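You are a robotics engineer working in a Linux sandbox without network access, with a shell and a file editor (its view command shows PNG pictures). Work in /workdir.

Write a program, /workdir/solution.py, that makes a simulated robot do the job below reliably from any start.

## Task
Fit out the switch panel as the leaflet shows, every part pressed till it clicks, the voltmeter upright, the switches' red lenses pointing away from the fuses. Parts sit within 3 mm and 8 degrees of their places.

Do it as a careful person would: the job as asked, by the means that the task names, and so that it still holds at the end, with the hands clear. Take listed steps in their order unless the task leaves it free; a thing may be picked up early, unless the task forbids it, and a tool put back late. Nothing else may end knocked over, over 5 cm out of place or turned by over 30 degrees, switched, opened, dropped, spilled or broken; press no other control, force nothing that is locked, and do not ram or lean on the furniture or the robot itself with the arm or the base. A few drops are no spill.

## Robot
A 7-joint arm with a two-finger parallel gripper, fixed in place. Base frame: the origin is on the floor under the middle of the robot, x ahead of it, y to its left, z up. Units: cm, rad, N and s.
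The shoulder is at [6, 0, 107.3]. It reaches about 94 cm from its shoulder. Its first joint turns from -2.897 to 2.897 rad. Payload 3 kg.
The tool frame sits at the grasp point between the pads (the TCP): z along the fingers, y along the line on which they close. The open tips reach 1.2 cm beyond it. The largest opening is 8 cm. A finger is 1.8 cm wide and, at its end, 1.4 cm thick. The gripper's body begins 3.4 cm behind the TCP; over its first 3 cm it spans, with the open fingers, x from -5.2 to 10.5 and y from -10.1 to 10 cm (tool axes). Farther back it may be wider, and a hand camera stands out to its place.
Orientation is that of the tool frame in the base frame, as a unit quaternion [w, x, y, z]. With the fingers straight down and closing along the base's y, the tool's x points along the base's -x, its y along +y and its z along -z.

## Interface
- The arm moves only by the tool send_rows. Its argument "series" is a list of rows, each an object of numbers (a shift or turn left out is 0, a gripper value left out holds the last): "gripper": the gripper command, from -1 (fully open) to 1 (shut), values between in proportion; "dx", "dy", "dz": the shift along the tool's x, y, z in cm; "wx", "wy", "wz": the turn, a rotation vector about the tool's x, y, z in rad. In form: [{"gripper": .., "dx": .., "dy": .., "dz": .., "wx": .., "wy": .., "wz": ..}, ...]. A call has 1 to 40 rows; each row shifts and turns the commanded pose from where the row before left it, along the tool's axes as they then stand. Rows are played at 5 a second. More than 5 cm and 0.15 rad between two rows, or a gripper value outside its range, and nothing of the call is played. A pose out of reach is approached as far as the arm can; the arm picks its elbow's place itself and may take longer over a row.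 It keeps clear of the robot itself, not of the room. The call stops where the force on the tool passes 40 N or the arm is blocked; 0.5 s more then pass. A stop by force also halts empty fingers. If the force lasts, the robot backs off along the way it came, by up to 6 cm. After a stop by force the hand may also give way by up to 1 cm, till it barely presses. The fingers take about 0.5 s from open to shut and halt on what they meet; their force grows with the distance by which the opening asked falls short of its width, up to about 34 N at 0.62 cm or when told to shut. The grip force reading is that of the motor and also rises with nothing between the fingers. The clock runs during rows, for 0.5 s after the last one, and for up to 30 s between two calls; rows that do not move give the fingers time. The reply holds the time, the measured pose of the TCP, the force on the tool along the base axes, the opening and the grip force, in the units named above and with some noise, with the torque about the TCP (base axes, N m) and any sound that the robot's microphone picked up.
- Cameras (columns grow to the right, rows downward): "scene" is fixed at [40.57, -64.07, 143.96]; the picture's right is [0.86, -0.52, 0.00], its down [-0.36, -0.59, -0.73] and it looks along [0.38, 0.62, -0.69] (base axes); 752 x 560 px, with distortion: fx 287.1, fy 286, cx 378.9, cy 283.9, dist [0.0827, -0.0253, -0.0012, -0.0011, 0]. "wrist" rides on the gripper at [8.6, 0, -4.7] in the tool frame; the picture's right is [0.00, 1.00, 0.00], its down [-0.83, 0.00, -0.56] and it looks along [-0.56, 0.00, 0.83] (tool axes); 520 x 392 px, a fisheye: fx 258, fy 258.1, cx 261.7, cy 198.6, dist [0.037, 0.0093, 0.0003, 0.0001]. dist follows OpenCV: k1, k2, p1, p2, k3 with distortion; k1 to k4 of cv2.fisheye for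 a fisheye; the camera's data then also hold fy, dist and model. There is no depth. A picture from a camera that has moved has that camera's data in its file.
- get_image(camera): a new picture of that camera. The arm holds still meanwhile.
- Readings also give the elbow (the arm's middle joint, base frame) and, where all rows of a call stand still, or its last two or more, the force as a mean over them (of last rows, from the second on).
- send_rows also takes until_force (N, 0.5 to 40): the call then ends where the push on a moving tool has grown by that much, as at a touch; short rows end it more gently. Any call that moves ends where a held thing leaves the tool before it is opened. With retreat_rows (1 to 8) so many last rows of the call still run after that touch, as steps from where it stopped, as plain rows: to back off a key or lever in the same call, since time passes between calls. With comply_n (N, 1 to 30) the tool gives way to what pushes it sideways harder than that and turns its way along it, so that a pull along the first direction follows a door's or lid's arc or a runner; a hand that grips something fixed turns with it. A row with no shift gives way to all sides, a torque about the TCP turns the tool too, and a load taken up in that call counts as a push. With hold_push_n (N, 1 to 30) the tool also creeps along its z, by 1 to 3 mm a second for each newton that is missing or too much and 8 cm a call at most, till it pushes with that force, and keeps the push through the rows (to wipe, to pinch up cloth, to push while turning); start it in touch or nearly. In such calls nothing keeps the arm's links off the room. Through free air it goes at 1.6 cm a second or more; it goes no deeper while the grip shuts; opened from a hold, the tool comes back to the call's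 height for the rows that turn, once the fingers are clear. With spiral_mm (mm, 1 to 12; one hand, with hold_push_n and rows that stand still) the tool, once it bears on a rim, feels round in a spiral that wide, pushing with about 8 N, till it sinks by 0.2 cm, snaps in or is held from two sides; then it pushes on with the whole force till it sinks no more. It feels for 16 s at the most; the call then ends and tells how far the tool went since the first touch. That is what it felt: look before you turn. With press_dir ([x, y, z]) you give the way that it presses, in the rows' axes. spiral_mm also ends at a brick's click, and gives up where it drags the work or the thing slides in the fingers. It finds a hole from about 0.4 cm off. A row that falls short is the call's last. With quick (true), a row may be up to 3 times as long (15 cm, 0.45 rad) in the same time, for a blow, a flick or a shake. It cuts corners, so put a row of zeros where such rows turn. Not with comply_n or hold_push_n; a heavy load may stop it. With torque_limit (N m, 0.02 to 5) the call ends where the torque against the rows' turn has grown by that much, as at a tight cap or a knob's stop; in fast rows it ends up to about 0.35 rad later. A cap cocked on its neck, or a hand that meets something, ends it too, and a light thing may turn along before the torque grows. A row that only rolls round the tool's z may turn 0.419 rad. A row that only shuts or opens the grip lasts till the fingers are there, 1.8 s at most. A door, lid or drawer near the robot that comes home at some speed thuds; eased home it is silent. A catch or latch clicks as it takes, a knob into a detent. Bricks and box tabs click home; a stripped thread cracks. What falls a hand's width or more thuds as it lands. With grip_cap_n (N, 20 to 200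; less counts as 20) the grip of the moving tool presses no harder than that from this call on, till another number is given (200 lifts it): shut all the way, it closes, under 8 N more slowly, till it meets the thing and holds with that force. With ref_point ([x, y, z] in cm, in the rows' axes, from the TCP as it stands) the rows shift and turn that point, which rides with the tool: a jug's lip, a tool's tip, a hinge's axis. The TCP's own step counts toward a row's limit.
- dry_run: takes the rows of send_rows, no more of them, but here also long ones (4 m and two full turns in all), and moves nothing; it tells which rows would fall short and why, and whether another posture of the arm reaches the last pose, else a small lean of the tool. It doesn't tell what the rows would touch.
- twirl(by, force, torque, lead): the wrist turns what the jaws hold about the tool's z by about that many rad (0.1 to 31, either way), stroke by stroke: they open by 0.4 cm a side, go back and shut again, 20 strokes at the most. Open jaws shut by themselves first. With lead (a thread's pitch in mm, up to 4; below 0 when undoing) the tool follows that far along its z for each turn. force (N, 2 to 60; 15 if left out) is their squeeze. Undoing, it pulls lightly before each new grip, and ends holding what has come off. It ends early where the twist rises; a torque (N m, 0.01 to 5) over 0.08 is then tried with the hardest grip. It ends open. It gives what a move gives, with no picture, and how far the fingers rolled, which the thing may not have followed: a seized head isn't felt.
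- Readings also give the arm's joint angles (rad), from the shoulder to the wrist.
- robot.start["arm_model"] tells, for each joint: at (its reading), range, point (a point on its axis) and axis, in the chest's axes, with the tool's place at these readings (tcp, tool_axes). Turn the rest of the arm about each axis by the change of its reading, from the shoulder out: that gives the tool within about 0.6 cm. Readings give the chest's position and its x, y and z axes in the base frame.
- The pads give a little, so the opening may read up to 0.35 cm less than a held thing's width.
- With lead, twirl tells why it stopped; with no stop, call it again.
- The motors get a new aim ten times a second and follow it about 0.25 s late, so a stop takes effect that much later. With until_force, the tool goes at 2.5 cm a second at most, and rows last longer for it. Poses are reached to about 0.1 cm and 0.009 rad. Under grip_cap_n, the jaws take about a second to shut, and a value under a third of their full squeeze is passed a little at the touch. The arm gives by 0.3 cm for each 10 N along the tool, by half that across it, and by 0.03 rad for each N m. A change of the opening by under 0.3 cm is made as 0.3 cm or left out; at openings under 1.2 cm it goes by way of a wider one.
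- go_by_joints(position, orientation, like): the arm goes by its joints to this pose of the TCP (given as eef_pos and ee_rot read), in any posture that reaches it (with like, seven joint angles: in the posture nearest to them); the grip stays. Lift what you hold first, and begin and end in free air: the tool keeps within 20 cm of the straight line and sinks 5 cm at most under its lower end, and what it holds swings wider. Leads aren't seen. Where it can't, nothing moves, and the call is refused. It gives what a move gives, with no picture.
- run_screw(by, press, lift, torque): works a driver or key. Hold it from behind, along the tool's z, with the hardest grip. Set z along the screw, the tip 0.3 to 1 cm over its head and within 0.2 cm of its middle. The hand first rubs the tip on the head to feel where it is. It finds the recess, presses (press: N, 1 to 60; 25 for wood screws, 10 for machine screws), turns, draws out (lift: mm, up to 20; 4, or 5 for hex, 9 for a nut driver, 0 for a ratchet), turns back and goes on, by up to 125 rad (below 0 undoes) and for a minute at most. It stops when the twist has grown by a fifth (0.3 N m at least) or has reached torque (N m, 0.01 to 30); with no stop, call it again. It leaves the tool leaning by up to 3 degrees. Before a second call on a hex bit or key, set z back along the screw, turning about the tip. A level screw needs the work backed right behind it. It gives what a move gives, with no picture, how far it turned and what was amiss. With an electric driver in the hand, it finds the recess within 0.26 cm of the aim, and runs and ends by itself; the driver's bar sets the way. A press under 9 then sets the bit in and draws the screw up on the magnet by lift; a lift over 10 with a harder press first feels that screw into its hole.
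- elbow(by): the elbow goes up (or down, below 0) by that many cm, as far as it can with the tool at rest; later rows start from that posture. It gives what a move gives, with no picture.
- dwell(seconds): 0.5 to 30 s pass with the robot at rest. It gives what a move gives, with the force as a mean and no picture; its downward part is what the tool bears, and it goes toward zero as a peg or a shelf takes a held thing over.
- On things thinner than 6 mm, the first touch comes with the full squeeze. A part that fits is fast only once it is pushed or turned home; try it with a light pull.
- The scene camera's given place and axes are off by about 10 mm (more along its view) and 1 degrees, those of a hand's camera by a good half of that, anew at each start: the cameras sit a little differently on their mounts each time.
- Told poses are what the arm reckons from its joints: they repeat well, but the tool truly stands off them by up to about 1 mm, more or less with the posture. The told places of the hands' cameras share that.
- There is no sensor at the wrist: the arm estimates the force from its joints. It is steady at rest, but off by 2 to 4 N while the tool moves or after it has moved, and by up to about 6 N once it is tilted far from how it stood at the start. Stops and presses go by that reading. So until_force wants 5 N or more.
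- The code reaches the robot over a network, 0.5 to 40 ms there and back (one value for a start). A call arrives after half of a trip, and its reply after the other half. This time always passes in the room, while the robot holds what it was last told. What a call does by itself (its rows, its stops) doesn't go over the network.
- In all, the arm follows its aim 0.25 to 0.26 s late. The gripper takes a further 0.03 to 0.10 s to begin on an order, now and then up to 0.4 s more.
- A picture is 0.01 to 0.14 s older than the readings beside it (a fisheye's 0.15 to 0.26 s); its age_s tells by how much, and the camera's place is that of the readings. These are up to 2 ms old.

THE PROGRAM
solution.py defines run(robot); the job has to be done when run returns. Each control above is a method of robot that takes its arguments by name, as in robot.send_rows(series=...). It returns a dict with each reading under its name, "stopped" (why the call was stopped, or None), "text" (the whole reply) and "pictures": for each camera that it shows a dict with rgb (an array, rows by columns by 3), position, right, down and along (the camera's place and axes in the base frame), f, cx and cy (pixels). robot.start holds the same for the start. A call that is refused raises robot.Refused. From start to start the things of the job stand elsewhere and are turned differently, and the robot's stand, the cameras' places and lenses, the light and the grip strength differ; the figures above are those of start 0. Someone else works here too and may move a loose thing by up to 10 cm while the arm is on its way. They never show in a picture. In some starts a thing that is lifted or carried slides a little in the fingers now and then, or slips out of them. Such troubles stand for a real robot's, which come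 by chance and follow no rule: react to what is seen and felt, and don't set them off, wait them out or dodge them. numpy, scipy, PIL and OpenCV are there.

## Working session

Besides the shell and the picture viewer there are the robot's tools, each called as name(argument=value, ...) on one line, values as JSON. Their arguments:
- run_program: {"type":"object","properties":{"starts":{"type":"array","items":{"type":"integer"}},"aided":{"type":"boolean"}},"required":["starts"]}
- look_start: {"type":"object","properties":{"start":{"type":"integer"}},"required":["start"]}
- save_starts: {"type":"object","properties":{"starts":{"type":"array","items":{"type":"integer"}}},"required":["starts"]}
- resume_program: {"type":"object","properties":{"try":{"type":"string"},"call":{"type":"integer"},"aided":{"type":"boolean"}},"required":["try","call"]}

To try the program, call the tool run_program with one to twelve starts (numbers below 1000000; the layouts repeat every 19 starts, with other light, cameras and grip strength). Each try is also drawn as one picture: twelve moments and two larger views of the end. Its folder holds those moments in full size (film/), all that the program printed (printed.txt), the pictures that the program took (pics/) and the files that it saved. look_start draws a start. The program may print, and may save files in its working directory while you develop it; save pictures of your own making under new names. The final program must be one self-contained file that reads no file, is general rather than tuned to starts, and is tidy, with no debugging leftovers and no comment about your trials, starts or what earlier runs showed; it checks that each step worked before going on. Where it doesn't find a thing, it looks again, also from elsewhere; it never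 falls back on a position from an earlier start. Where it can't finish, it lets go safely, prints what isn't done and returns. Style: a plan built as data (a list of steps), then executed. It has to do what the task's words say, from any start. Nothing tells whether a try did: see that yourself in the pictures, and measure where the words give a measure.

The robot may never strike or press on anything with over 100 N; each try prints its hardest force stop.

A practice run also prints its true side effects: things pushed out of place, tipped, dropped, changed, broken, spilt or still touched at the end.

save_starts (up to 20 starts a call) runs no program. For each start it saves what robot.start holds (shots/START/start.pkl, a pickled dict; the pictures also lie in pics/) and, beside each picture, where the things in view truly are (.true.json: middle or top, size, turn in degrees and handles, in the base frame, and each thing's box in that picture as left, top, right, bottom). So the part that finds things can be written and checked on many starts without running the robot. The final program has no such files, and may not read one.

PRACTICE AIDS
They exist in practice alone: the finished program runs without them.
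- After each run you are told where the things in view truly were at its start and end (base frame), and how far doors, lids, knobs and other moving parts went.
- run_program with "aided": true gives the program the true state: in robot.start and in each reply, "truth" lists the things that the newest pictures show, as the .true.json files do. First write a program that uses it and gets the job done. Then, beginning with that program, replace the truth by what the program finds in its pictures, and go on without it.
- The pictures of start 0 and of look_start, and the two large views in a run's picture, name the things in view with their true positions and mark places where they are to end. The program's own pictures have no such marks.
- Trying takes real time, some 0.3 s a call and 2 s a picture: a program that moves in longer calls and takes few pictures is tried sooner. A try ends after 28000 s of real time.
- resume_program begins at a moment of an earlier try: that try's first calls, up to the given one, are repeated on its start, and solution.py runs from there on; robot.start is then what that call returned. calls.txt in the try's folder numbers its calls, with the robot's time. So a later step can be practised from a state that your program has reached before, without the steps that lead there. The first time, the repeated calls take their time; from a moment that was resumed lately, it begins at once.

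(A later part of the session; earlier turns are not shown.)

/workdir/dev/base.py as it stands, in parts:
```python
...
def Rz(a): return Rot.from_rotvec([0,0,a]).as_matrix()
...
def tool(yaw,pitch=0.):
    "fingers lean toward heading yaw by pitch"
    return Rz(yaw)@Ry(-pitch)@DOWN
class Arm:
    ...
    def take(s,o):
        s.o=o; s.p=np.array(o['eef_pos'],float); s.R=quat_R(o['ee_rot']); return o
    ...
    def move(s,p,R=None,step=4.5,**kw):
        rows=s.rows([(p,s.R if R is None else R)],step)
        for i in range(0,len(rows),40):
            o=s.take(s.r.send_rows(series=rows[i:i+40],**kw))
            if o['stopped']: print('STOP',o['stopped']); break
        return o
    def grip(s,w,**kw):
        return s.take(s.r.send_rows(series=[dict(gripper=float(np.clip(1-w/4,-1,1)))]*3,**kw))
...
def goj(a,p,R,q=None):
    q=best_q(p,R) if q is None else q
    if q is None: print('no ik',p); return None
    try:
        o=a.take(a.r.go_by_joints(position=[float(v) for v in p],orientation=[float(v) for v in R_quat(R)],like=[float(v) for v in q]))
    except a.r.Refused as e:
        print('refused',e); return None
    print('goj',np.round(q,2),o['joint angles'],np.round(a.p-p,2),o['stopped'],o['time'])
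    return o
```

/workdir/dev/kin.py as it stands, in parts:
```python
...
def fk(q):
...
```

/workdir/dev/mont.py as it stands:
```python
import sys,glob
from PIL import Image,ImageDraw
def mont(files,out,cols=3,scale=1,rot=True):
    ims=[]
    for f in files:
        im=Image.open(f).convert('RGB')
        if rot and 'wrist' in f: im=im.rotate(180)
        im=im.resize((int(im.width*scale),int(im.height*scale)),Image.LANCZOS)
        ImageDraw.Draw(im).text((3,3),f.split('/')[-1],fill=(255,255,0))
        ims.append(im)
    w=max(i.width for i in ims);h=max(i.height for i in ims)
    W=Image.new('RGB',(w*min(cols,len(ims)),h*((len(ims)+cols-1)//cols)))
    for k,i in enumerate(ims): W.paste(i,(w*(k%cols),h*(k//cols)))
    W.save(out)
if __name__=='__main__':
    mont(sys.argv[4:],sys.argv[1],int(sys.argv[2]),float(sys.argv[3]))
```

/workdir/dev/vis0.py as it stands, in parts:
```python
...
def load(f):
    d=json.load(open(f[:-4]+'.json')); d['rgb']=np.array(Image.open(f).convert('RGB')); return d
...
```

View /tmp/m.png

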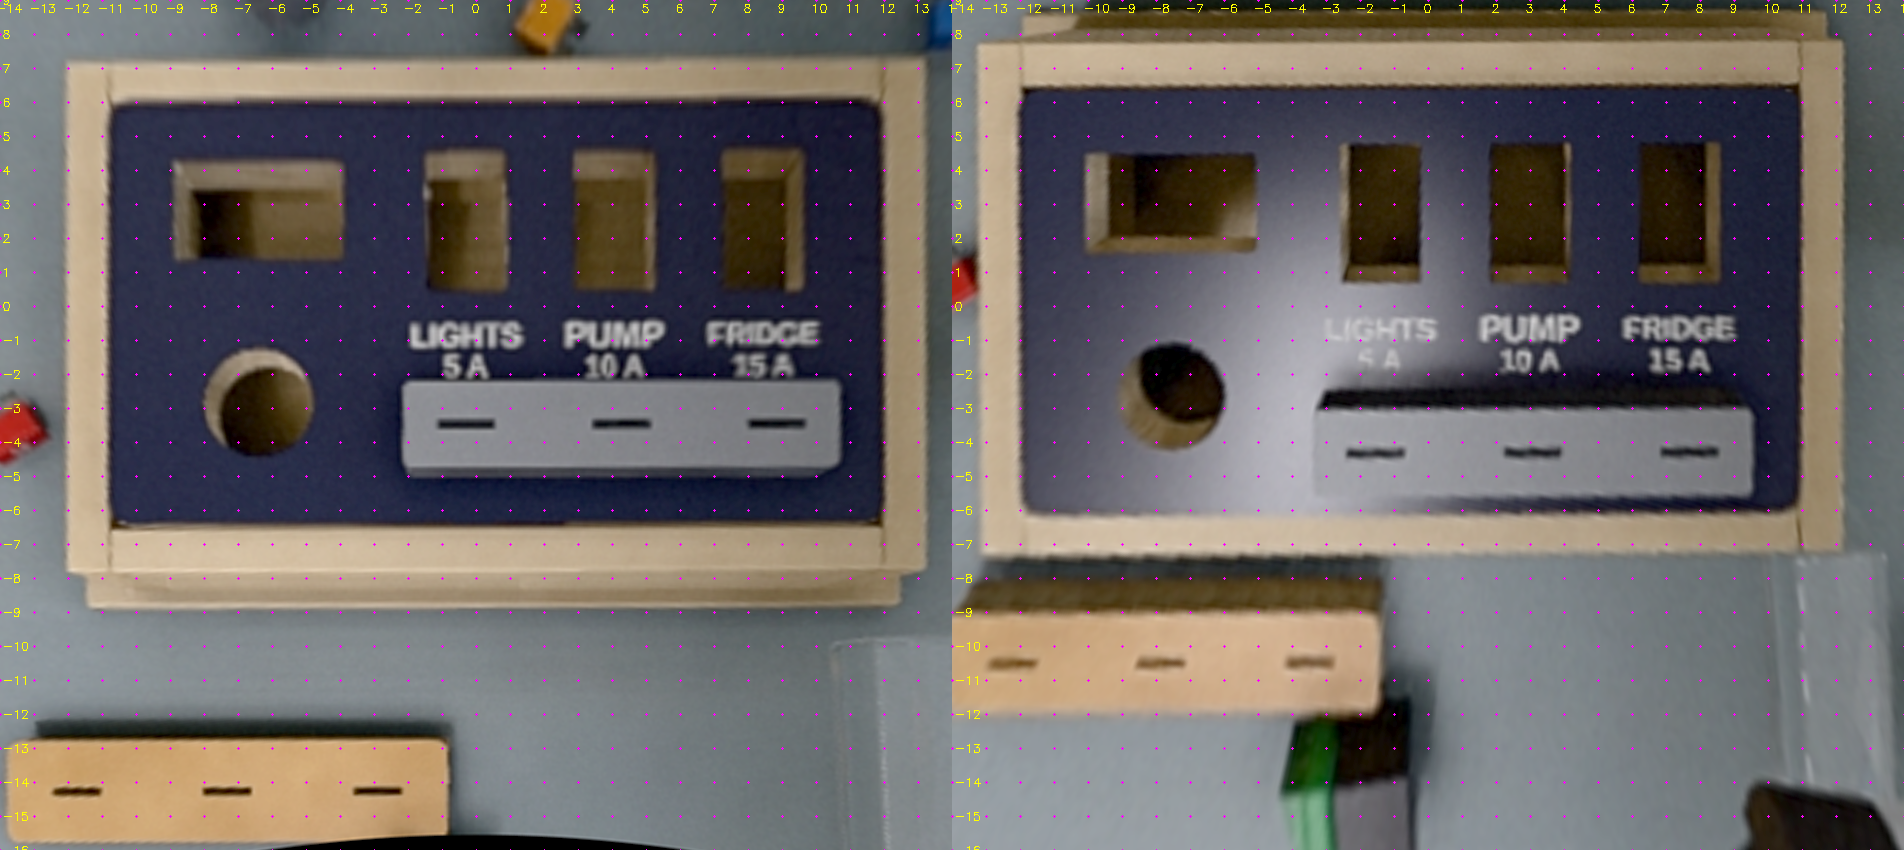

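```bash
cd /workdir/dev && cat > ba.py <<'EOF'
from scipy.optimize import least_squares
from scipy.ndimage import map_coordinates
def seg(a,b,n=None,m=0.15):
    a,b=np.array(a,float),np.array(b,float); t=np.linspace(m,1-m,n or 5)[:,None]
    return np.stack([a+t*(b-a),a+t*(b-a)+0.02*(b-a)/np.linalg.norm(b-a)],1)
def rect(cx,cy,w,h,z,n=5,m=0.15):
    c=[(cx-w/2,cy-h/2,z),(cx+w/2,cy-h/2,z),(cx+w/2,cy+h/2,z),(cx-w/2,cy+h/2,z)]
    return np.concatenate([seg(c[i],c[(i+1)%4],n,m) for i in range(4)])
def circ(cx,cy,r,z,n=20):
    a=np.arange(n)*2*np.pi/n; a=np.stack([a,a+0.01],1)
    return np.stack([cx+r*np.cos(a),cy+r*np.sin(a),z+0*a],-1)
def search(v,E,rad):
    q=v.px(E); t=q[:,1]-q[:,0]; t/=np.linalg.norm(t,axis=1,keepdims=True)+1e-12; n=np.stack([-t[:,1],t[:,0]],1)
    s=np.arange(-rad-1,rad+1.01,0.25)
    g=0
    img=v.rgb.astype(np.float32)
    for o in (-1.5,0,1.5):
        m=(q[:,0,None]+s[None,:,None]*n[:,None]+o*t[:,None]).astype(np.float32)
        g=g+cv2.remap(img,m[...,0],m[...,1],cv2.INTER_CUBIC)
    from scipy.ndimage import gaussian_filter1d
    g=np.linalg.norm(gaussian_filter1d(g/3,2.0,axis=1,order=1),axis=2)[:,4:-4]*4; s=s[4:-4]
    k=np.argmax(g*np.exp(-0.5*(s/rad)**2),1); k=np.clip(k,1,len(s)-2); i=np.arange(len(k))
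    for _ in range(3):
        k=np.clip(k+np.where(g[i,k+1]>g[i,k],1,np.where(g[i,k-1]>g[i,k],-1,0)),1,len(s)-2)
    a,b,c=g[i,k-1],g[i,k],g[i,k+1]
    off=s[k]+0.25*np.clip(0.5*(a-c)/(a-2*b+c-1e-9),-1,1)
    ok=(b>4)&(q[:,0,0]>5)&(q[:,0,0]<515)&(q[:,0,1]>5)&(q[:,0,1]<(290 if not getattr(v,'free',0) else 385))&(b>=a)&(b>=c)
    return q[:,0]+off[:,None]*n,n,ok
EOF
cat > t3.py <<'EOF'
for f in ('base','kin','vis0','ba'): exec(open(f+'.py').read())
fs=sorted(glob.glob('../runs/005_start2/pics/*wrist.png'))[1:10]
vs=[V0(load(f)) for f in fs]
P=dict(x=72,y=-3,a=-np.pi/2,h=78.3,vu=-6.45,vv=2.8,vw=4.7,vh=2.7,r1=-0.75,r2=3.25,r3=7.25,rv=2.5,rw=2.25,rh=3.9,cu=-6.4,cv=-2.4,cr=1.5,bu=3.25,bv=-3.4,bw=11.5,bh=2.4,bz=79.1,s1=-0.75,s2=3.25,s3=7.25,sv=-3.4,sw=1.5,sh=0.25,ow=23.4,oh=13.9,oz=78.3,fw=21,fh=11.5,c0=0,c1=0,c2=0,c3=0,c4=0,c5=0,tu=-8,tv=-13.3,tw=13,th=3,tz=75.2,td=4.5,tsw=1.5,tsh=0.25)
def model(P,lvl):
    g=type('o',(),P)
    E=[rect(g.vu,g.vv,g.vw,g.vh,g.h)]+[rect(u,g.rv,g.rw,g.rh,g.h) for u in (g.r1,g.r2,g.r3)]+[circ(g.cu,g.cv,g.cr,g.h),rect(0,0,g.fw,g.fh,g.h,10)]
    if lvl>0:
        E+=[rect(g.bu,g.bv,g.bw,g.bh,g.bz,8),rect(0,0,g.ow,g.oh,g.oz,8),rect(g.tu,g.tv,g.tw,g.th,g.tz,8)]
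    if lvl>1:
        E+=[rect(u,g.sv,g.sw,g.sh,g.bz,3,0.35) for u in (g.s1,g.s2,g.s3)]+[rect(g.tu+k*g.td,g.tv,g.tsw,g.tsh,g.tz,3,0.35) for k in (-1,0,1)]
    return np.concatenate(E)@Rz(g.a).T+[g.x,g.y,0]
cam=['c%d'%i for i in range(6)]
def fit(keys,lvl,rad,sc):
    for v in vs: v.set(np.array([P[k] for k in cam]))
    E=model(P,lvl); M=[search(v,E,rad) for v in vs]
    x0=np.array([P[k] for k in keys],float)
    def res(x):
        Q=dict(P,**dict(zip(keys,x))); E=model(Q,lvl)[:,0]; r=[]
        for v,(q,n,ok) in zip(vs,M):
            v.set(np.array([Q[k] for k in cam])); r.append((((v.px(E)-q)*n).sum(1))[ok])
        return np.concatenate(r+[(x-x0)*0.1])
    o=least_squares(res,x0,loss='cauchy',f_scale=sc,x_scale='jac',max_nfev=15); P.update(zip(keys,o.x)); print(rad,np.median(abs(o.fun)),len(o.fun))
P['c2']=0.6;P['c0']=-0.5
for rad in (14,12,10,8,6,4): fit(cam+['x','y','a'],0,rad,rad/3)
k0=[k for k in P if k[0] not in 'bsot']
for rad in (4,3,3): fit(k0,0,rad,0.7)
k1=[k for k in P if k[0]!='s' and k not in('td','tsw','tsh')]
for rad in (10,8,6,4,3,2): fit(k1,1,rad,rad/4)
for rad in (4,3,2,2): fit(list(P),2,rad,0.4)
print({k:round(float(v),3) for k,v in P.items()})
pickle.dump(P,open('P2.pkl','wb'))
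ims=[]
for v in vs[:6]:
    im=cv2.resize(v.rgb,None,fx=1.4,fy=1.4)
    for q in v.px(model(P,2)[:,0]): cv2.circle(im,tuple(int(t) for t in (q+0.5)*1.4),1,(255,0,0),-1)
    ims.append(im[::-1,::-1][100:])
Image.fromarray(np.vstack([np.hstack(ims[:3]),np.hstack(ims[3:])])).save('/tmp/m.png')
EOF
python3 t3.py
```

```text
14 4.015522285867794 922
12 1.4551987127200907 1043
10 1.000092346301066 1096
8 0.9043696067153881 1134
6 0.8524966391648674 1136
4 0.8204436803529399 1129
4 0.41569592582621523 1145
3 0.42239374630673193 1139
3 0.42532631753110084 1139
10 0.6195025665054537 1781
8 0.5919052375875967 1803
6 0.5168683276187086 1801
4 0.44213926000363024 1802
3 0.41418140859247643 1786
2 0.35756384657949025 1706
4 0.3585970881341516 2274
3 0.34224518029125894 2260
2 0.3122348311027427 2157
2 0.3085927858185378 2156
{'x': 72.023, 'y': -3.021, 'a': -1.567, 'h': 78.295, 'vu': -6.487, 'vv': 2.665, 'vw': 4.598, 'vh': 2.633, 'r1': -0.839, 'r2': 3.203, 'r3': 7.248, 'rv': 2.403, 'rw': 2.178, 'rh': 3.783, 'cu': -6.484, 'cv': -2.537, 'cr': 1.447, 'bu': 3.189, 'bv': -3.444, 'bw': 11.353, 'bh': 2.24, 'bz': 79.12, 's1': -0.853, 's2': 3.195, 's3': 7.234, 'sv': -3.44, 'sw': 1.514, 'sh': 0.233, 'ow': 23.706, 'oh': 14.12, 'oz': 78.057, 'fw': 21.188, 'fh': 11.641, 'c0': 0.587, 'c1': 0.141, 'c2': 1.405, 'c3': -0.002, 'c4': -0.002, 'c5': -0.002, 'tu': -8.705, 'tv': -13.736, 'tw': 14.357, 'th': 3.297, 'tz': 74.749, 'td': 4.899, 'tsw': 1.585, 'tsh': 0.269}
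```

View /tmp/m.png

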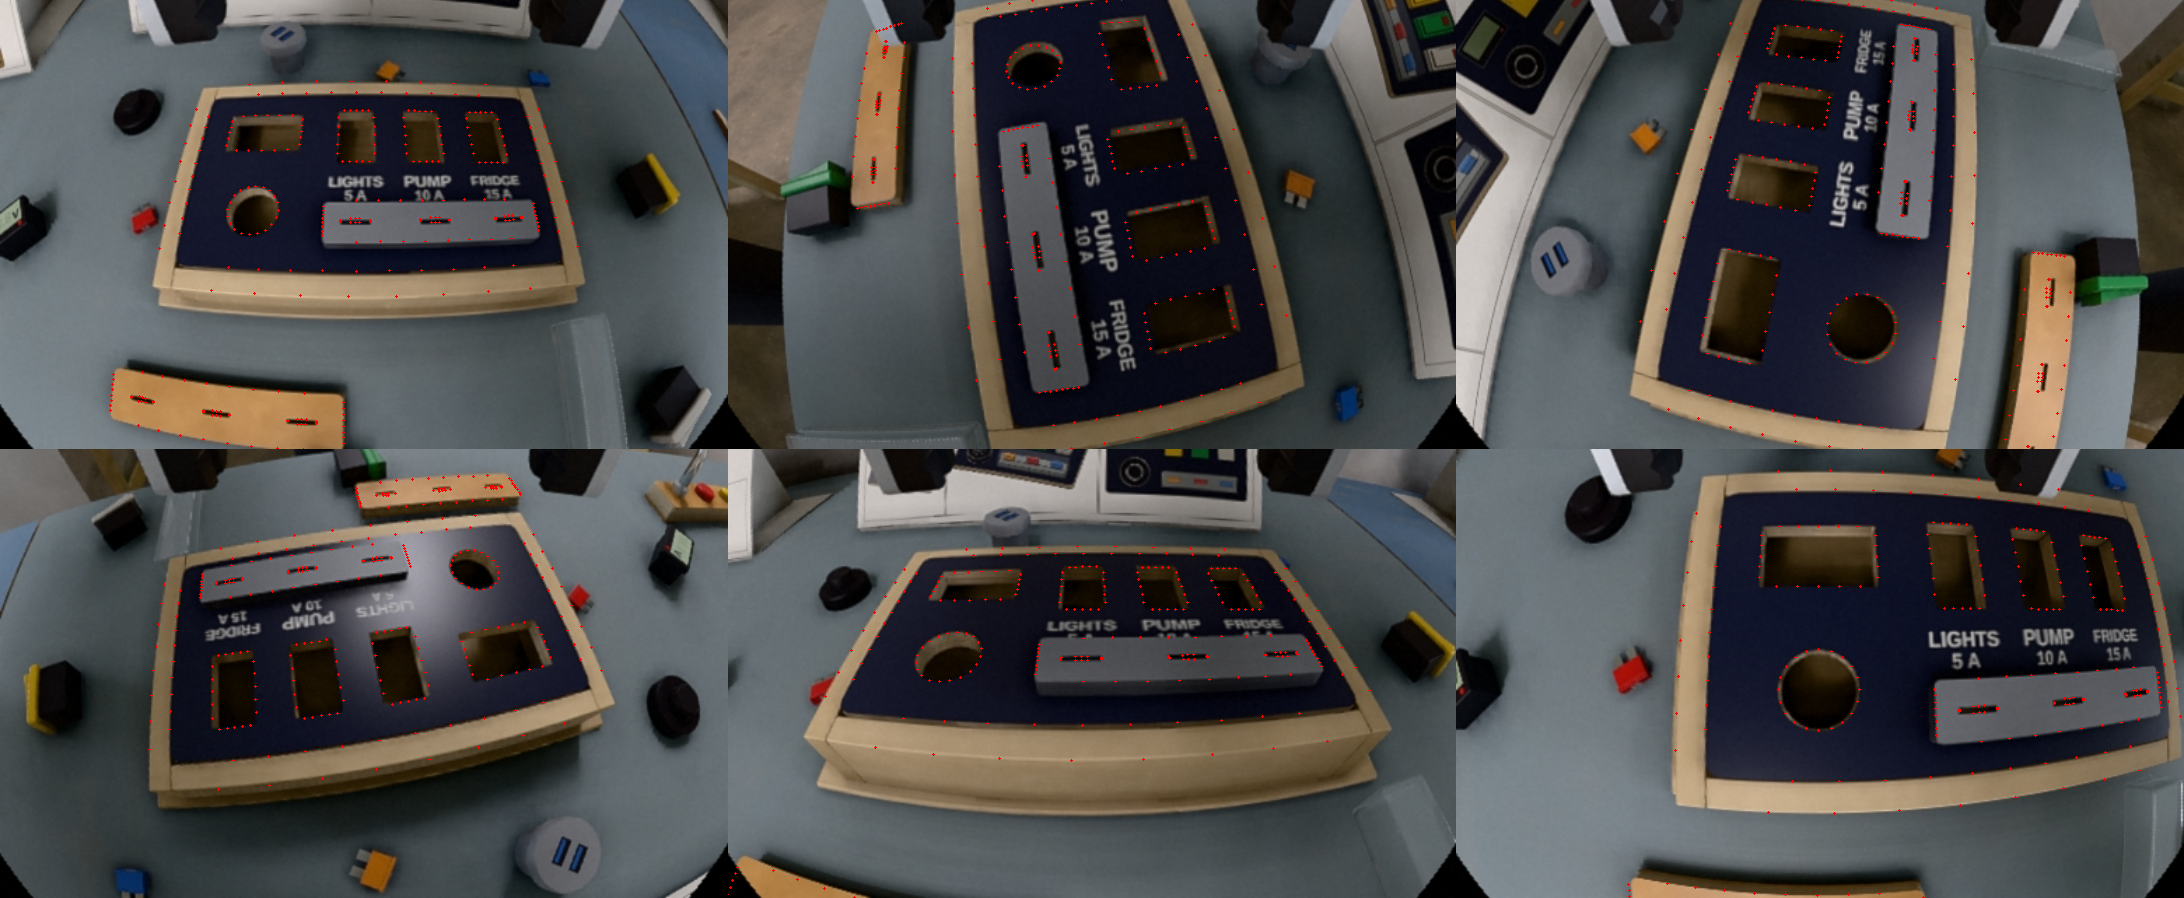

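```bash
cd /workdir/dev && cat >> base.py <<'EOF'
r=math.radians
def log(tag,o,*names):
    ex={k:v for k,v in o.items() if k not in ('stopped','text','time','eef_pos','ee_rot','contact_force','moment','width','gripper_force','joint angles','elbow','chest position','chest axes','truth','pictures',"joints allow a turn about the tool's z of")}
    tr=[(t['centre'],t['yaw'],t['tilt']) for t in o.get('truth',[]) if any(n in t['name'] for n in names)] if names else ''
    print(tag,o['eef_pos'],'F',o['contact_force'],'w',o['width'],o['gripper_force'],o['stopped'] or '',ex or '',tr)
def shift(a,d,step=1.,still=0,**kw):
    d=np.array(d,float); n=max(1,int(np.ceil(np.linalg.norm(d)/step-1e-6))); l=a.R.T@d/n
    return a.take(a.r.send_rows(series=[dict(dx=float(l[0]),dy=float(l[1]),dz=float(l[2]))]*n+[dict(dz=0.)]*still,**kw))
def go(a,p,R):
    a.move(p,R); a.move(p,R)
def hop(a,p,R,z=90):
    a.move([a.p[0],a.p[1],max(z,a.p[2])]); goj(a,np.array([p[0],p[1],z]),R); go(a,p,R)
def look(a,tag,*names):
    a.r.dwell(seconds=0.5); o=a.r.get_image(camera='wrist'); log(tag,dict(a.o,truth=o.get('truth',[])),*names); return o
EOF
cat > e4.py <<'EOF'
def run(robot):
    a=Arm(robot)
    a.grip(3)
    for yaw,pit,x in ((0,0,61),(0,30,63),(0,40,63),(0,48,63),(180,-45,61),(180,-53,61),(180,-60,61)):
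        hop(a,[x,20,80],tool(r(yaw),r(pit)),z=85)
        log('probe %d'%pit,shift(a,[0,0,-5.5],0.15,until_force=6))
        log('  still',shift(a,[0,0,0],still=3))
        o=look(a,'  ')
        pc=o['pictures']['wrist']
        if pit==0: print(o.keys(),o['text'])
        print('  cam',np.round(a.R.T@(pc['position']-a.p),3))
    a.grip(6)
    hop(a,[68.3,25.1,82],tool(r(-53+90)),z=88); look(a,'above','volt')
    go(a,[68.3,25.1,77.45],a.R); log('grip',a.grip(0)); look(a,'held','volt')
    hop(a,[74.65,3.4,82],tool(0),z=86); look(a,'over','volt')
    log('touch',shift(a,[0,0,-3],0.1,until_force=6)); look(a,'t','volt')
    for i in range(6):
        log('push',shift(a,[0,0,-0.15],0.1,still=3))
    look(a,'t','volt')
    print(a.o['text'])
EOF
cat base.py kin.py e4.py > ../solution.py; sed -i "s/    print('goj',np.round/    if 0: print('goj',np.round/" base.py ../solution.py
```

```text
(no output)
```

run_program(starts=[2], aided=true)

```text
start 2: the program ran to its end; ended at 135 s after 86 calls; force stops 0; side effects: volt meter is still touched; picture: runs/006_start2/film.png
truly, at the start (base frame, cm): battery voltmeter middle [68.3, 25.1, 75.4], turned -53.0 degrees; round charger middle [85.2, 3.8, 75.7], turned 140.0 degrees; yellow rocker switch middle [72.3, -25.1, 75.2], turned 103.0 degrees; green rocker switch middle [54.1, -0.7, 75.2], turned -86.0 degrees; white rocker switch middle [56.2, -22.6, 75.2], turned 30.0 degrees; orange blade fuse middle [83.8, -5.1, 74.3], turned 149.0 degrees; red blade fuse middle [70.6, 13.1, 74.3], turned -59.0 degrees; blue blade fuse middle [84.1, -18.5, 74.3], turned -93.0 degrees; clear fuse cover middle [57.5, -16.0, 75.2], turned 3.0 degrees; black dust cap middle [80.2, 16.9, 75.0],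 turned -153.0 degrees
truly, at the end (base frame, cm): battery voltmeter middle [74.7, 3.4, 77.8], turned -90.0 degrees; round charger middle [85.2, 3.8, 75.7], turned 140.0 degrees; green rocker switch middle [54.1, -0.7, 75.2], turned -86.0 degrees; white rocker switch middle [56.2, -22.6, 75.2], turned 30.0 degrees; red blade fuse middle [70.6, 13.1, 74.3], turned -59.0 degrees; clear fuse cover middle [57.5, -16.0, 75.2], turned 3.0 degrees; black dust cap middle [80.2, 16.9, 75.0], turned -153.0 degrees; switch panel fascia middle [72.0, -3.0, 78.2], turned -90.0 degrees; leaflet middle [100.4, 1.1, 87.3], turned -93.0 degrees; swivel spout middle [58.7, 32.5, 79.3], turned -90.0 degrees; black riser middle [72.0, 39.0, 76.6], turned -90.0 degrees; red inlet valve middle [61.0, 38.0, 76.0], turned -90.0 degrees; yellow outlet valve middle [61.0, 43.0, 76.0], turned -90.0 degrees
, -0.1, 0.8] w 3.03 0.0  {'mean force': [0.81, -0.09, 0.77]} 
   [60.85, 20.04, 76.28] F [0.8, -0.1, 0.8] w 3.03 0.0  {'mean force': [0.81, -0.09, 0.77]} 
  cam [ 8.572  0.023 -4.815]
above [68.32, 25.14, 81.91] F [1.0, -0.3, 1.7] w 6.02 0.0   [([68.3, 25.1, 75.4], -53.0, 0)]
grip [68.22, 25.13, 77.42] F [0.5, -1.0, 1.8] w 4.79 26.6  {'mean force': [0.49, -1.1, 1.79]} 
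held [68.22, 25.13, 77.42] F [0.5, -1.0, 1.8] w 4.79 26.6  {'mean force': [0.49, -1.1, 1.79]} [([68.3, 25.1, 75.4], -53.0, 0)]
over [74.63, 3.4, 81.87] F [0.3, 0.3, 0.0] w 4.79 26.9   [([74.7, 3.3, 79.9], -90.0, 0)]
touch [74.67, 3.44, 79.88] F [0.5, 0.4, 2.5] w 4.79 26.8 stopped in row 25: the force on the tool changed by as much as was asked; the commanded pose now lies on the row's line, as far along as the tool got {'stopped in row 25': "the force on the tool changed by as much as was asked; the commanded pose now lies on the row's line, as far along as the tool got"} 
t [74.67, 3.44, 79.88] F [0.5, 0.4, 2.5] w 4.79 26.8 stopped in row 25: the force on the tool changed by as much as was asked; the commanded pose now lies on the row's line, as far along as the tool got {'stopped in row 25': "the force on the tool changed by as much as was asked; the commanded pose now lies on the row's line, as far along as the tool got"} [([74.7, 3.4, 77.9], -90.0, 1)]
push [74.68, 3.44, 79.88] F [0.6, 0.2, 4.1] w 4.79 26.9  {'mean force': [0.47, 0.28, 4.01]} 
push [74.67, 3.42, 79.86] F [1.7, 1.2, 6.9] w 4.79 26.7  {'mean force': [1.78, 1.2, 6.8]} 
push [74.69, 3.42, 79.85] F [-1.3, 0.2, 9.5] w 4.79 27.1  {'mean force': [-1.37, 0.23, 9.47]} 
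push [74.7, 3.42, 79.85] F [-2.5, 0.2, 11.4] w 4.79 27.2  {'mean force': [-2.6, 0.17, 11.46]} 
push [74.7, 3.43, 79.84] F [0.5, -0.7, 13.9] w 4.79 27.0  {'mean force': [0.39, -0.71, 14.02]} 
push [74.7, 3.43, 79.84] F [-0.5, -0.8, 15.9] w 4.79 26.8  {'mean force': [-0.56, -0.76, 15.88]} 
t [74.7, 3.43, 79.84] F [-0.5, -0.8, 15.9] w 4.79 26.8  {'mean force': [-0.56, -0.76, 15.88]} [([74.7, 3.4, 77.8], -90.0, 1)]
time: 134.1
eef_pos: [74.7, 3.43, 79.84]
ee_rot: [0.001, 0.0, 1.0, 0.002]
contact_force: [-0.5, -0.8, 15.9]
mean force: [-0.56, -0.76, 15.88]
moment: [-0.16, 0.27, 0.01]
width: 4.79
gripper_force: 26.8
joint angles: [0.056, 0.791, -0.007, 1.623, 0.014, 0.726, 0.04]
elbow: [34.21, 1.51, 123.72]
joints allow a turn about the tool's z of: [2.443, -4.189]
chest position: [-0.03, -0.0, 107.29]
chest axes: [[1.0, 0.0, 0.0004], [0.0, 1.0, 0.0], [-0.0004, 0.0, 1.0]]
```

```bash
cd /workdir; sed -i "s/    print(tag,o\['eef_pos'\],'F'.*/    ex={k:v for k,v in ex.items() if 'stopped' not in k and 'mean' not in k}\n    print(tag,o['eef_pos'],'F',o['contact_force'],'w',o['width'],o['gripper_force'],(o['stopped'] or '')[:60],ex or '',tr)/" dev/base.py; grep -E "^probe|cam|dict_keys|still" runs/006_start2/printed.txt | cut -c1-110; python3 dev/mont.py /tmp/m.png 3 1.2 $(ls runs/006_start2/pics/*wrist.png | tail -5 | head -3)
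```

```text
probe 0 [61.03, 19.94, 75.3] F [-0.3, -1.5, 0.8] w 3.03 0.1 stopped in row 35: the force on the tool changed b
  still [61.03, 19.94, 75.3] F [-0.1, -1.5, 0.4] w 3.03 0.0  {'mean force': [-0.14, -1.51, 0.51]} 
dict_keys(['stopped', 'text', 'taken', 'truth', 'pictures']) taken
  cam [ 8.681 -0.017 -4.747]
probe 30 [63.07, 20.09, 75.55] F [1.0, -0.4, 0.6] w 3.03 0.1 stopped in row 34: the force on the tool changed 
  still [63.06, 20.09, 75.55] F [1.3, -0.4, 0.1] w 3.03 0.1  {'mean force': [1.31, -0.32, 0.16]} 
  cam [ 8.633 -0.035 -4.766]
probe 40 [62.83, 19.97, 76.29] F [1.5, 0.1, 4.5] w 3.03 0.1 stopped in row 28: the force on the tool changed b
  still [62.83, 19.97, 76.29] F [1.9, 0.1, 4.3] w 3.03 0.1  {'mean force': [1.8, 0.13, 4.24]} 
  cam [ 8.606 -0.023 -4.842]
probe 48 [63.1, 19.95, 77.81] F [0.4, -0.4, 2.1] w 3.03 0.0 stopped in row 17: the force on the tool changed b
  still [63.1, 19.97, 77.82] F [0.3, -0.2, 1.9] w 3.03 0.0  {'mean force': [0.41, -0.21, 1.86]} 
  cam [ 8.599e+00  1.000e-03 -4.819e+00]
probe -45 [60.81, 20.01, 75.52] F [1.0, -0.1, 3.0] w 3.03 0.0 stopped in row 32: the force on the tool changed
  still [60.81, 20.01, 75.52] F [0.9, -0.1, 2.8] w 3.03 0.1  {'mean force': [0.94, -0.12, 2.84]} 
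  cam [ 8.544  0.02  -4.847]
probe -53 [60.96, 19.88, 75.48] F [1.9, 2.0, 0.9] w 3.03 0.0 stopped in row 34: the force on the tool changed 
  still [60.97, 19.87, 75.48] F [1.7, 2.1, 0.9] w 3.03 0.1  {'mean force': [1.66, 2.04, 1.07]} 
  cam [ 8.583  0.013 -4.816]
probe -60 [60.85, 20.03, 76.28] F [0.9, -0.1, 1.0] w 3.03 0.2 stopped in row 27: the force on the tool changed
  still [60.85, 20.04, 76.28] F [0.8, -0.1, 0.8] w 3.03 0.0  {'mean force': [0.81, -0.09, 0.77]} 
  cam [ 8.572  0.023 -4.815]
```

View /tmp/m.png

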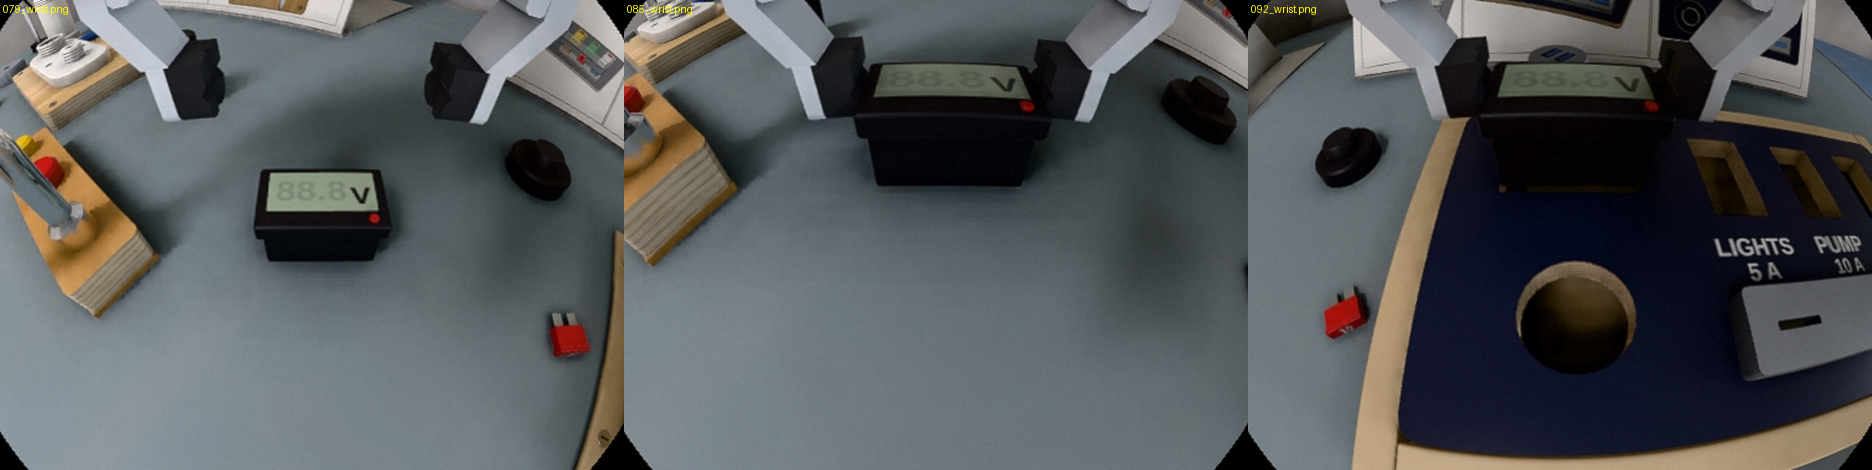

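```bash
cd /workdir/dev && cat >> base.py <<'EOF'
def fine(a,p,R,n=4,say=False):
    a.move(p,R)
    for i in range(n):
        e=np.array(p)-a.p; w=Rot.from_matrix(a.R.T@R).as_rotvec()
        if say: print('   err',np.round(e,2),np.round(w,4))
        if abs(e).max()<0.025 and abs(w).max()<0.004: break
        a.move(p,R)
def push(a,n,d=0.25,dirn=(0,0,-1),lim=34):
    for i in range(n):
        o=shift(a,np.array(dirn)*d,0.13,still=2); log('  push',o)
        if 'click' in o['text'] or o['contact_force'][2]>lim: print([l for l in o['text'].split('\n') if 'click' in l]); break
EOF
cat > e5.py <<'EOF'
def run(robot):
    a=Arm(robot)
    push(a,8); look(a,'volt','volt')
    log('ease',shift(a,[0,0,1.2],0.3)); a.grip(6); shift(a,[0,0,5],2); look(a,'volt','volt')
    R=tool(r(5),r(10))
    hop(a,[85.2,3.8,83],R,z=86); fine(a,[85.2,3.8,78.1],R,say=True); log('grip',a.grip(0)); look(a,'held','charger')
    hop(a,[69.5,3.4,84],R,z=85); fine(a,[69.5,3.4,83],R,say=True)
    for i in range(2):
        o=a.take(robot.dwell(seconds=1)); pc=robot.get_image(camera='wrist')['pictures']['wrist']
        p,R2,_,_=fk(o['joint angles'])
        print(o['eef_pos'],np.round(p,2),np.round(a.R.T@(pc['position']-a.p),3),np.round(a.R.T@pc['along'],4),np.round(R2.T@pc['along'],4),np.round(a.R.T@pc['right'],4))
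    look(a,'over','charger')
    log('touch',shift(a,[0,0,-4],0.15,until_force=6)); look(a,'t','charger')
    push(a,12); look(a,'t','charger')
    log('ease',shift(a,[0,0,1.2],0.3)); a.grip(6); shift(a,[0,0,5],2); look(a,'t','charger')
    # white rocker: to a free place first
    R=tool(r(30))
    hop(a,[56.2,-22.6,82],R,z=86); look(a,'white','white')
EOF
cat base.py kin.py e5.py > ../solution.py
```

```text
(no output)
```

resume_program(try="006_start2", call=84, aided=true)

```text
start 2: the program ran to its end; ended at 203 s after 66 calls; force stops 1, the hardest at 40 N; side effects: none; picture: runs/007_start2/film.png
truly, at the start (base frame, cm): battery voltmeter middle [68.3, 25.1, 75.4], turned -53.0 degrees; round charger middle [85.2, 3.8, 75.7], turned 140.0 degrees; yellow rocker switch middle [72.3, -25.1, 75.2], turned 103.0 degrees; green rocker switch middle [54.1, -0.7, 75.2], turned -86.0 degrees; white rocker switch middle [56.2, -22.6, 75.2], turned 30.0 degrees; orange blade fuse middle [83.8, -5.1, 74.3], turned 149.0 degrees; red blade fuse middle [70.6, 13.1, 74.3], turned -59.0 degrees; blue blade fuse middle [84.1, -18.5, 74.3], turned -93.0 degrees; clear fuse cover middle [57.5, -16.0, 75.2], turned 3.0 degrees; black dust cap middle [80.2, 16.9, 75.0], turned -153.0 degrees
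truly, at the end (base frame, cm): battery voltmeter middle [74.7, 3.4, 77.7], turned -90.0 degrees; round charger middle [69.5, 3.4, 77.5], turned 140.0 degrees; yellow rocker switch middle [72.3, -25.1, 75.2], turned 103.0 degrees; green rocker switch middle [54.1, -0.7, 75.2], turned -86.0 degrees; white rocker switch middle [56.2, -22.6, 75.2], turned 30.0 degrees; orange blade fuse middle [83.8, -5.1, 74.3], turned 149.0 degrees; red blade fuse middle [70.6, 13.1, 74.3], turned -59.0 degrees; blue blade fuse middle [84.1, -18.5, 74.3], turned -93.0 degrees; clear fuse cover middle [57.5, -16.0, 75.2], turned 3.0 degrees; black dust cap middle [80.2, 16.9, 75.0], turned -153.0 degrees; switch panel fascia middle [72.0, -3.0, 78.2], turned -90.0 degrees; walnut wedge middle [70.7, -42.5, 75.1], turned 0.0 degrees; walnut wedge middle [79.7, -42.5, 75.1], turned 0.0 degrees; black divider middle [75.0, -48.5, 77.6], turned 0.0 degrees; birch side panel middle [75.0, -54.0, 79.5], turned 0.0 degrees; birch side panel middle [75.0, -59.5, 79.5], turned 0.0 degrees
ps so far': '1, the hardest at 40 N'} 
held [85.27, 3.78, 78.04] F [0.7, -0.3, 2.2] w 3.6 27.0  {'stops so far': '1, the hardest at 40 N'} [([85.2, 3.7, 75.8], 140.0, 1)]
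   err [-0.06  0.07  0.04] [ 0.0009 -0.0021  0.005 ]
   err [ 0.1  -0.01 -0.01] [-0.     -0.0001 -0.0049]
   err [-0.05  0.    0.03] [ 0.0009 -0.0021  0.005 ]
   err [ 0.02 -0.04 -0.05] [-0.002   0.0078 -0.0007]
[69.53, 3.43, 82.96] [69.46  3.34 82.86] [ 8.667 -0.02  -4.787] [-0.5612 -0.      0.8277] [-0.5626  0.002   0.8267] [-1.e-04  1.e+00 -1.e-04]
[69.53, 3.43, 82.96] [69.46  3.34 82.86] [ 8.658 -0.021 -4.785] [-0.5612 -0.      0.8277] [-0.5626  0.002   0.8267] [-1.e-04  1.e+00 -1.e-04]
over [69.53, 3.43, 82.96] F [-0.2, -0.3, 0.1] w 3.6 27.1  {'stops so far': '1, the hardest at 40 N'} [([69.5, 3.4, 80.7], 140.0, 0)]
touch [69.46, 3.39, 79.85] F [0.4, -0.6, 1.6] w 3.6 27.1 stopped in row 23: the force on the tool changed by as much  {'stops so far': '1, the hardest at 40 N'} 
t [69.46, 3.39, 79.85] F [0.4, -0.6, 1.6] w 3.6 27.1 stopped in row 23: the force on the tool changed by as much  {'stops so far': '1, the hardest at 40 N'} [([69.4, 3.3, 77.6], 140.0, 0)]
  push [69.48, 3.4, 79.84] F [-0.2, -0.6, 5.0] w 3.6 26.9  {'stops so far': '1, the hardest at 40 N'} 
  push [69.52, 3.4, 79.83] F [-0.7, -0.2, 10.0] w 3.6 26.8  {'stops so far': '1, the hardest at 40 N'} 
  push [69.52, 3.4, 79.82] F [-2.3, -0.3, 13.8] w 3.6 26.6  {'stops so far': '1, the hardest at 40 N'} 
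  push [69.53, 3.4, 79.81] F [-3.8, -0.3, 17.7] w 3.6 26.7  {'stops so far': '1, the hardest at 40 N'} 
  push [69.51, 3.42, 79.7] F [-4.9, 0.4, 22.3] w 3.57 27.3  {'heard': 'snap', 'stops so far': '1, the hardest at 40 N'} 
  push [69.52, 3.42, 79.68] F [-6.5, 0.4, 25.9] w 3.6 27.2  {'stops so far': '1, the hardest at 40 N'} 
  push [69.52, 3.42, 79.68] F [-8.4, 0.3, 30.2] w 3.6 26.8  {'stops so far': '1, the hardest at 40 N'} 
  push [69.52, 3.42, 79.68] F [-11.0, 0.1, 36.0] w 3.6 27.0  {'stops so far': '1, the hardest at 40 N'} 
[]
t [69.52, 3.42, 79.68] F [-11.0, 0.1, 36.0] w 3.6 27.0  {'stops so far': '1, the hardest at 40 N'} [([69.5, 3.3, 77.5], 140.0, 0)]
ease [69.52, 3.42, 79.68] F [-0.8, 0.8, 12.6] w 3.6 26.9  {'stops so far': '1, the hardest at 40 N'} 
t [69.43, 3.31, 84.1] F [0.4, 1.6, 2.2] w 5.98 0.1  {'stops so far': '1, the hardest at 40 N'} [([69.5, 3.4, 77.5], 140.0, 0)]
white [56.26, -22.62, 82.01] F [3.2, -0.8, 0.9] w 5.98 0.0  {'stops so far': '1, the hardest at 40 N'} [([56.2, -22.6, 75.2], 30.0, 85)]
```

```bash
cd /workdir; head -20 runs/007_start2/printed.txt | cut -c1-170; sed -i "s/if 'stopped' not in k and 'mean' not in k/if 'stop' not in k and 'mean' not in k/; s/if 'click' in o\['text'\] or o\['contact_force'\]\[2\]>lim: .*/if 'heard' in o or o['contact_force'][2]>lim: break/" dev/base.py; tail -3 runs/007_start2/calls.txt
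```

```text
  push [74.68, 3.43, 79.75] F [-4.5, -0.9, 20.6] w 4.79 27.4  {'heard': 'snap'} 
  push [74.7, 3.43, 79.74] F [-6.5, 0.7, 22.7] w 4.79 26.7   
  push [74.72, 3.43, 79.74] F [-7.7, -0.8, 26.6] w 4.79 26.9   
  push [74.73, 3.43, 79.74] F [-11.6, 0.2, 30.5] w 4.79 27.0   
  push [74.73, 3.47, 79.74] F [-3.1, -0.9, 6.5] w 4.79 27.1 stopped in row 4: the force on the tool passed its limit at  {'stops so far': '1, the hardest at 40 N'} 
  push [74.73, 3.47, 79.74] F [-6.0, 0.1, 9.9] w 4.79 27.0  {'stops so far': '1, the hardest at 40 N'} 
  push [74.73, 3.47, 79.74] F [-8.9, -0.1, 15.4] w 4.79 26.8  {'stops so far': '1, the hardest at 40 N'} 
  push [74.73, 3.47, 79.74] F [-10.9, -0.1, 19.2] w 4.79 26.8  {'stops so far': '1, the hardest at 40 N'} 
volt [74.73, 3.47, 79.74] F [-10.9, -0.1, 19.2] w 4.79 26.8  {'stops so far': '1, the hardest at 40 N'} [([74.8, 3.4, 77.7], -90.0, 0)]
ease [74.75, 3.46, 79.87] F [-2.4, 0.0, -3.2] w 4.79 26.9  {'stops so far': '1, the hardest at 40 N'} 
volt [74.75, 3.4, 85.15] F [2.9, -1.3, 0.1] w 6.02 0.1  {'stops so far': '1, the hardest at 40 N'} [([74.7, 3.4, 77.7], -90.0, 0)]
   err [0.04 0.03 0.01] [-0.0016 -0.0022 -0.0007]
   err [-0.06 -0.03  0.03] [-0.0016 -0.0022 -0.0007]
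   err [ 0.04 -0.02 -0.03] [0.0007 0.0039 0.0051]
   err [ 0.04  0.   -0.01] [0.0007 0.0039 0.0051]
grip [85.27, 3.78, 78.04] F [0.7, -0.3, 2.2] w 3.6 27.0  {'stops so far': '1, the hardest at 40 N'} 
held [85.27, 3.78, 78.04] F [0.7, -0.3, 2.2] w 3.6 27.0  {'stops so far': '1, the hardest at 40 N'} [([85.2, 3.7, 75.8], 140.0, 1)]
   err [-0.06  0.07  0.04] [ 0.0009 -0.0021  0.005 ]
   err [ 0.1  -0.01 -0.01] [-0.     -0.0001 -0.0049]
   err [-0.05  0.    0.03] [ 0.0009 -0.0021  0.005 ]
148 202.3 s send_rows
149 203.3 s dwell
150 203.4 s get_image
```

```bash
cd /workdir/dev && cat >> base.py <<'EOF'
def hd(a): return np.array([math.cos(r(a)),math.sin(r(a)),0.])
UP=np.array([0,0,1.])
def truth(a,name):
    o=a.r.get_image(camera='wrist')
    for t in o['truth']:
        if name in t['name']: print('   truth',name,t['centre'],t['yaw'],t['tilt'],t['foot_top_z']); return np.array(t['centre']),t['yaw']
    print('   not seen',name); return None,None
EOF
cat > e6.py <<'EOF'
def run(robot):
    a=Arm(robot)
    c=np.array([56.2,-22.6,75.2]); R=tool(r(120))
    g=c+0.65*hd(120); g[2]=75.55
    hop(a,g+5*UP,R,z=84); fine(a,g,R); log('grip',a.grip(0)); truth(a,'white')
    R=tool(r(180)); g=np.array([58,20,75.62])
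    hop(a,g+3*UP,R,z=86); truth(a,'white'); fine(a,g,R,1); a.grip(6); shift(a,[0,0,5],2); c,y=truth(a,'white')
    R=tool(r(180),r(-50)); g=c+0.65*hd(180); g[2]=75.65
    hop(a,g+4*UP,R,z=84); truth(a,'white'); fine(a,g,R); log('grip',a.grip(0)); truth(a,'white')
    R=tool(0,r(35)); g=np.array([58,20,77.2])
    hop(a,g+2*UP,R,z=84); truth(a,'white'); log('down',shift(a,[0,0,-3.5],0.2,until_force=5)); truth(a,'white'); a.grip(6); shift(a,[0,0,5],2); c,y=truth(a,'white')
    R=tool(0); g=c.copy(); g[2]=77.7
    hop(a,g+4*UP,R,z=84); truth(a,'white'); fine(a,g,R); log('grip',a.grip(0)); truth(a,'white')
    for yaw in (90,-90):
        R=tool(r(yaw)); g=np.array([74.4,-10.2,83])
        hop(a,g,R,z=86); fine(a,g,R); c,y=truth(a,'white')
        if abs(y+90)<20: break
    log('touch',shift(a,[0,0,-4],0.15,until_force=6)); truth(a,'white')
    push(a,8); truth(a,'white'); shift(a,[0,0,0.065*a.o['contact_force'][2]-0.2],0.3);  a.grip(6); shift(a,[0,0,5],2); truth(a,'white')
    # red fuse
    c=np.array([70.6,13.1,74.3]); R=tool(r(31)); g=c+0.3*hd(-149); g[2]=75.36
    a.grip(3.2)
    hop(a,g+6*UP,R,z=86); truth(a,'red blade');fine(a,g+UP,R); fine(a,g,R); log('grip',a.grip(0)); truth(a,'red blade')
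    R=tool(0); g=np.array([58,20,75.4])
    hop(a,g+2*UP,R,z=86); truth(a,'red blade'); fine(a,g,R,1); a.grip(3.2); shift(a,[0,0,5],2); c,y=truth(a,'red blade')
EOF
cat base.py kin.py e6.py > ../solution.py
```

```text
(no output)
```

resume_program(try="007_start2", call=150, aided=true)

```text
start 2: the program ran to its end; ended at 337 s after 118 calls; force stops 9, the hardest at 65 N; side effects: none; picture: runs/008_start2/film.png
truly, at the start (base frame, cm): battery voltmeter middle [68.3, 25.1, 75.4], turned -53.0 degrees; round charger middle [85.2, 3.8, 75.7], turned 140.0 degrees; yellow rocker switch middle [72.3, -25.1, 75.2], turned 103.0 degrees; green rocker switch middle [54.1, -0.7, 75.2], turned -86.0 degrees; white rocker switch middle [56.2, -22.6, 75.2], turned 30.0 degrees; orange blade fuse middle [83.8, -5.1, 74.3], turned 149.0 degrees; red blade fuse middle [70.6, 13.1, 74.3], turned -59.0 degrees; blue blade fuse middle [84.1, -18.5, 74.3], turned -93.0 degrees; clear fuse cover middle [57.5, -16.0, 75.2], turned 3.0 degrees; black dust cap middle [80.2, 16.9, 75.0], turned -153.0 degrees
truly, at the end (base frame, cm): battery voltmeter middle [59.1, 8.1, 78.4], turned 25.0 degrees; round charger middle [61.3, 3.4, 78.2], turned -105.0 degrees; yellow rocker switch middle [72.3, -25.1, 75.2], turned 103.0 degrees; green rocker switch middle [54.1, -0.7, 75.2], turned -86.0 degrees; white rocker switch middle [59.6, 16.8, 75.2], turned 114.0 degrees; orange blade fuse middle [83.8, -5.1, 74.3], turned 149.0 degrees; blue blade fuse middle [84.1, -18.5, 74.3], turned -93.0 degrees; clear fuse cover middle [57.5, -16.0, 75.2], turned 3.0 degrees; black dust cap middle [80.2, 16.9, 75.0], turned -153.0 degrees; swivel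 spout middle [58.7, 32.5, 79.3], turned -90.0 degrees; switch panel fascia middle [66.0, 8.4, 78.9], turned 25.0 degrees; red inlet valve middle [61.0, 38.0, 76.0], turned -90.0 degrees; yellow outlet valve middle [61.0, 43.0, 76.0], turned -90.0 degrees; black riser middle [72.0, 39.0, 76.6], turned -90.0 degrees
20.0 85 [73.8, 76.6]
grip [58.3, 19.79, 77.79] F [1.8, 0.2, 2.3] w 0.0 20.7   
   truth white [58.3, 18.7, 75.2] 105.0 87 [73.9, 76.6]
   truth white [58.3, 18.6, 75.2] 106.0 85 [73.8, 76.6]
   truth white [58.3, 18.6, 75.2] 106.0 85 [73.8, 76.6]
touch [74.36, -10.16, 78.93] F [1.5, 1.1, 1.6] w 0.0 20.8   
   truth white [58.3, 18.6, 75.2] 106.0 85 [73.8, 76.6]
  push [74.36, -10.15, 78.7] F [0.3, 0.4, 2.8] w 0.0 20.6   
  push [74.39, -10.16, 78.47] F [0.3, -0.7, 2.5] w 0.0 20.7   
  push [74.37, -10.14, 78.24] F [0.6, -0.6, 2.2] w 0.0 20.5   
  push [74.38, -10.15, 77.97] F [0.4, -0.8, 2.6] w 0.0 20.5   
  push [74.39, -10.14, 77.77] F [2.3, -0.8, 1.8] w 0.0 20.4   
  push [74.38, -10.15, 77.48] F [1.4, -0.9, 1.5] w 0.0 20.3   
  push [74.4, -10.16, 77.25] F [0.7, -1.0, 3.6] w 0.0 20.5   
  push [74.39, -10.17, 77.03] F [3.2, -0.7, 3.0] w 0.0 20.7   
   truth white [58.3, 18.6, 75.2] 106.0 85 [73.8, 76.6]
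   truth white [58.3, 18.6, 75.2] 106.0 85 [73.8, 76.6]
   truth red blade [70.6, 13.1, 74.3] -59.0 87 [73.9, 74.6]
STOP stopped in row 1: the force on the tool passed its limit at 42 N (the readings are from after the stop); the commanded pose is now the measured one
STOP stopped in row 1: the force on the tool passed its limit at 53 N (the readings are from after the stop); the commanded pose is now the measured one
STOP stopped in row 1: the force on the tool passed its limit at 40 N (the readings are from after the stop); the commanded pose is now the measured one
STOP stopped in row 1: the force on the tool passed its limit at 60 N (the readings are from after the stop); the commanded pose is now the measured one
STOP stopped in row 1: the force on the tool passed its limit at 65 N (the readings are from after the stop); the commanded pose is now the measured one
grip [71.04, 13.59, 77.04] F [2.3, 0.1, 1.6] w 0.0 21.7   
   truth red blade [70.6, 13.1, 74.3] -59.0 87 [73.9, 74.6]
STOP stopped in row 2: the force on the tool passed its limit at 40 N (the readings are from after the stop); the commanded pose is now the measured one
   truth red blade [70.6, 13.1, 74.3] -59.0 87 [73.9, 74.6]
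STOP stopped in row 1: the force on the tool passed its limit at 46 N (the readings are from after the stop); the commanded pose is now the measured one
STOP stopped in row 1: the force on the tool passed its limit at 52 N (the readings are from after the stop); the commanded pose is now the measured one
   truth red blade [70.6, 13.1, 74.3] -59.0 87 [73.9, 74.6]
```

```bash
cd /workdir; head -14 runs/008_start2/printed.txt | cut -c1-170; python3 dev/mont.py /tmp/m.png 4 0.9 $(ls runs/008_start2/pics/*wrist.png | tail -20 | sed -n '1,8p;14,17p')
```

```text
grip [55.94, -22.06, 75.59] F [1.9, 0.6, 1.0] w 3.91 26.7   
   truth white [56.2, -22.7, 75.3] 30.0 85 [73.9, 76.7]
   truth white [58.6, 19.9, 78.3] 91.0 85 [76.9, 79.7]
   truth white [58.6, 20.0, 75.2] 89.0 85 [73.8, 76.6]
   truth white [58.6, 20.0, 75.2] 89.0 85 [73.8, 76.6]
grip [58.0, 20.02, 75.67] F [-0.5, 1.3, 2.1] w 3.88 27.0   
   truth white [58.6, 19.9, 75.2] 89.0 85 [73.8, 76.6]
refused it found no way there; nothing moved
   truth white [58.4, 20.1, 78.5] -175.0 89 [76.2, 80.8]
down [58.05, 20.01, 76.91] F [0.2, 1.2, 2.9] w 3.88 27.4 stopped in row 14: the force on the tool changed by as much   
   truth white [58.4, 20.1, 76.3] -176.0 88 [73.9, 78.6]
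   truth white [58.3, 19.8, 76.1] -174.0 81 [73.6, 78.6]
   truth white [58.5, 18.3, 75.2] 120.0 85 [73.8, 76.6]
grip [58.3, 19.79, 77.79] F [1.8, 0.2, 2.3] w 0.0 20.7   
```

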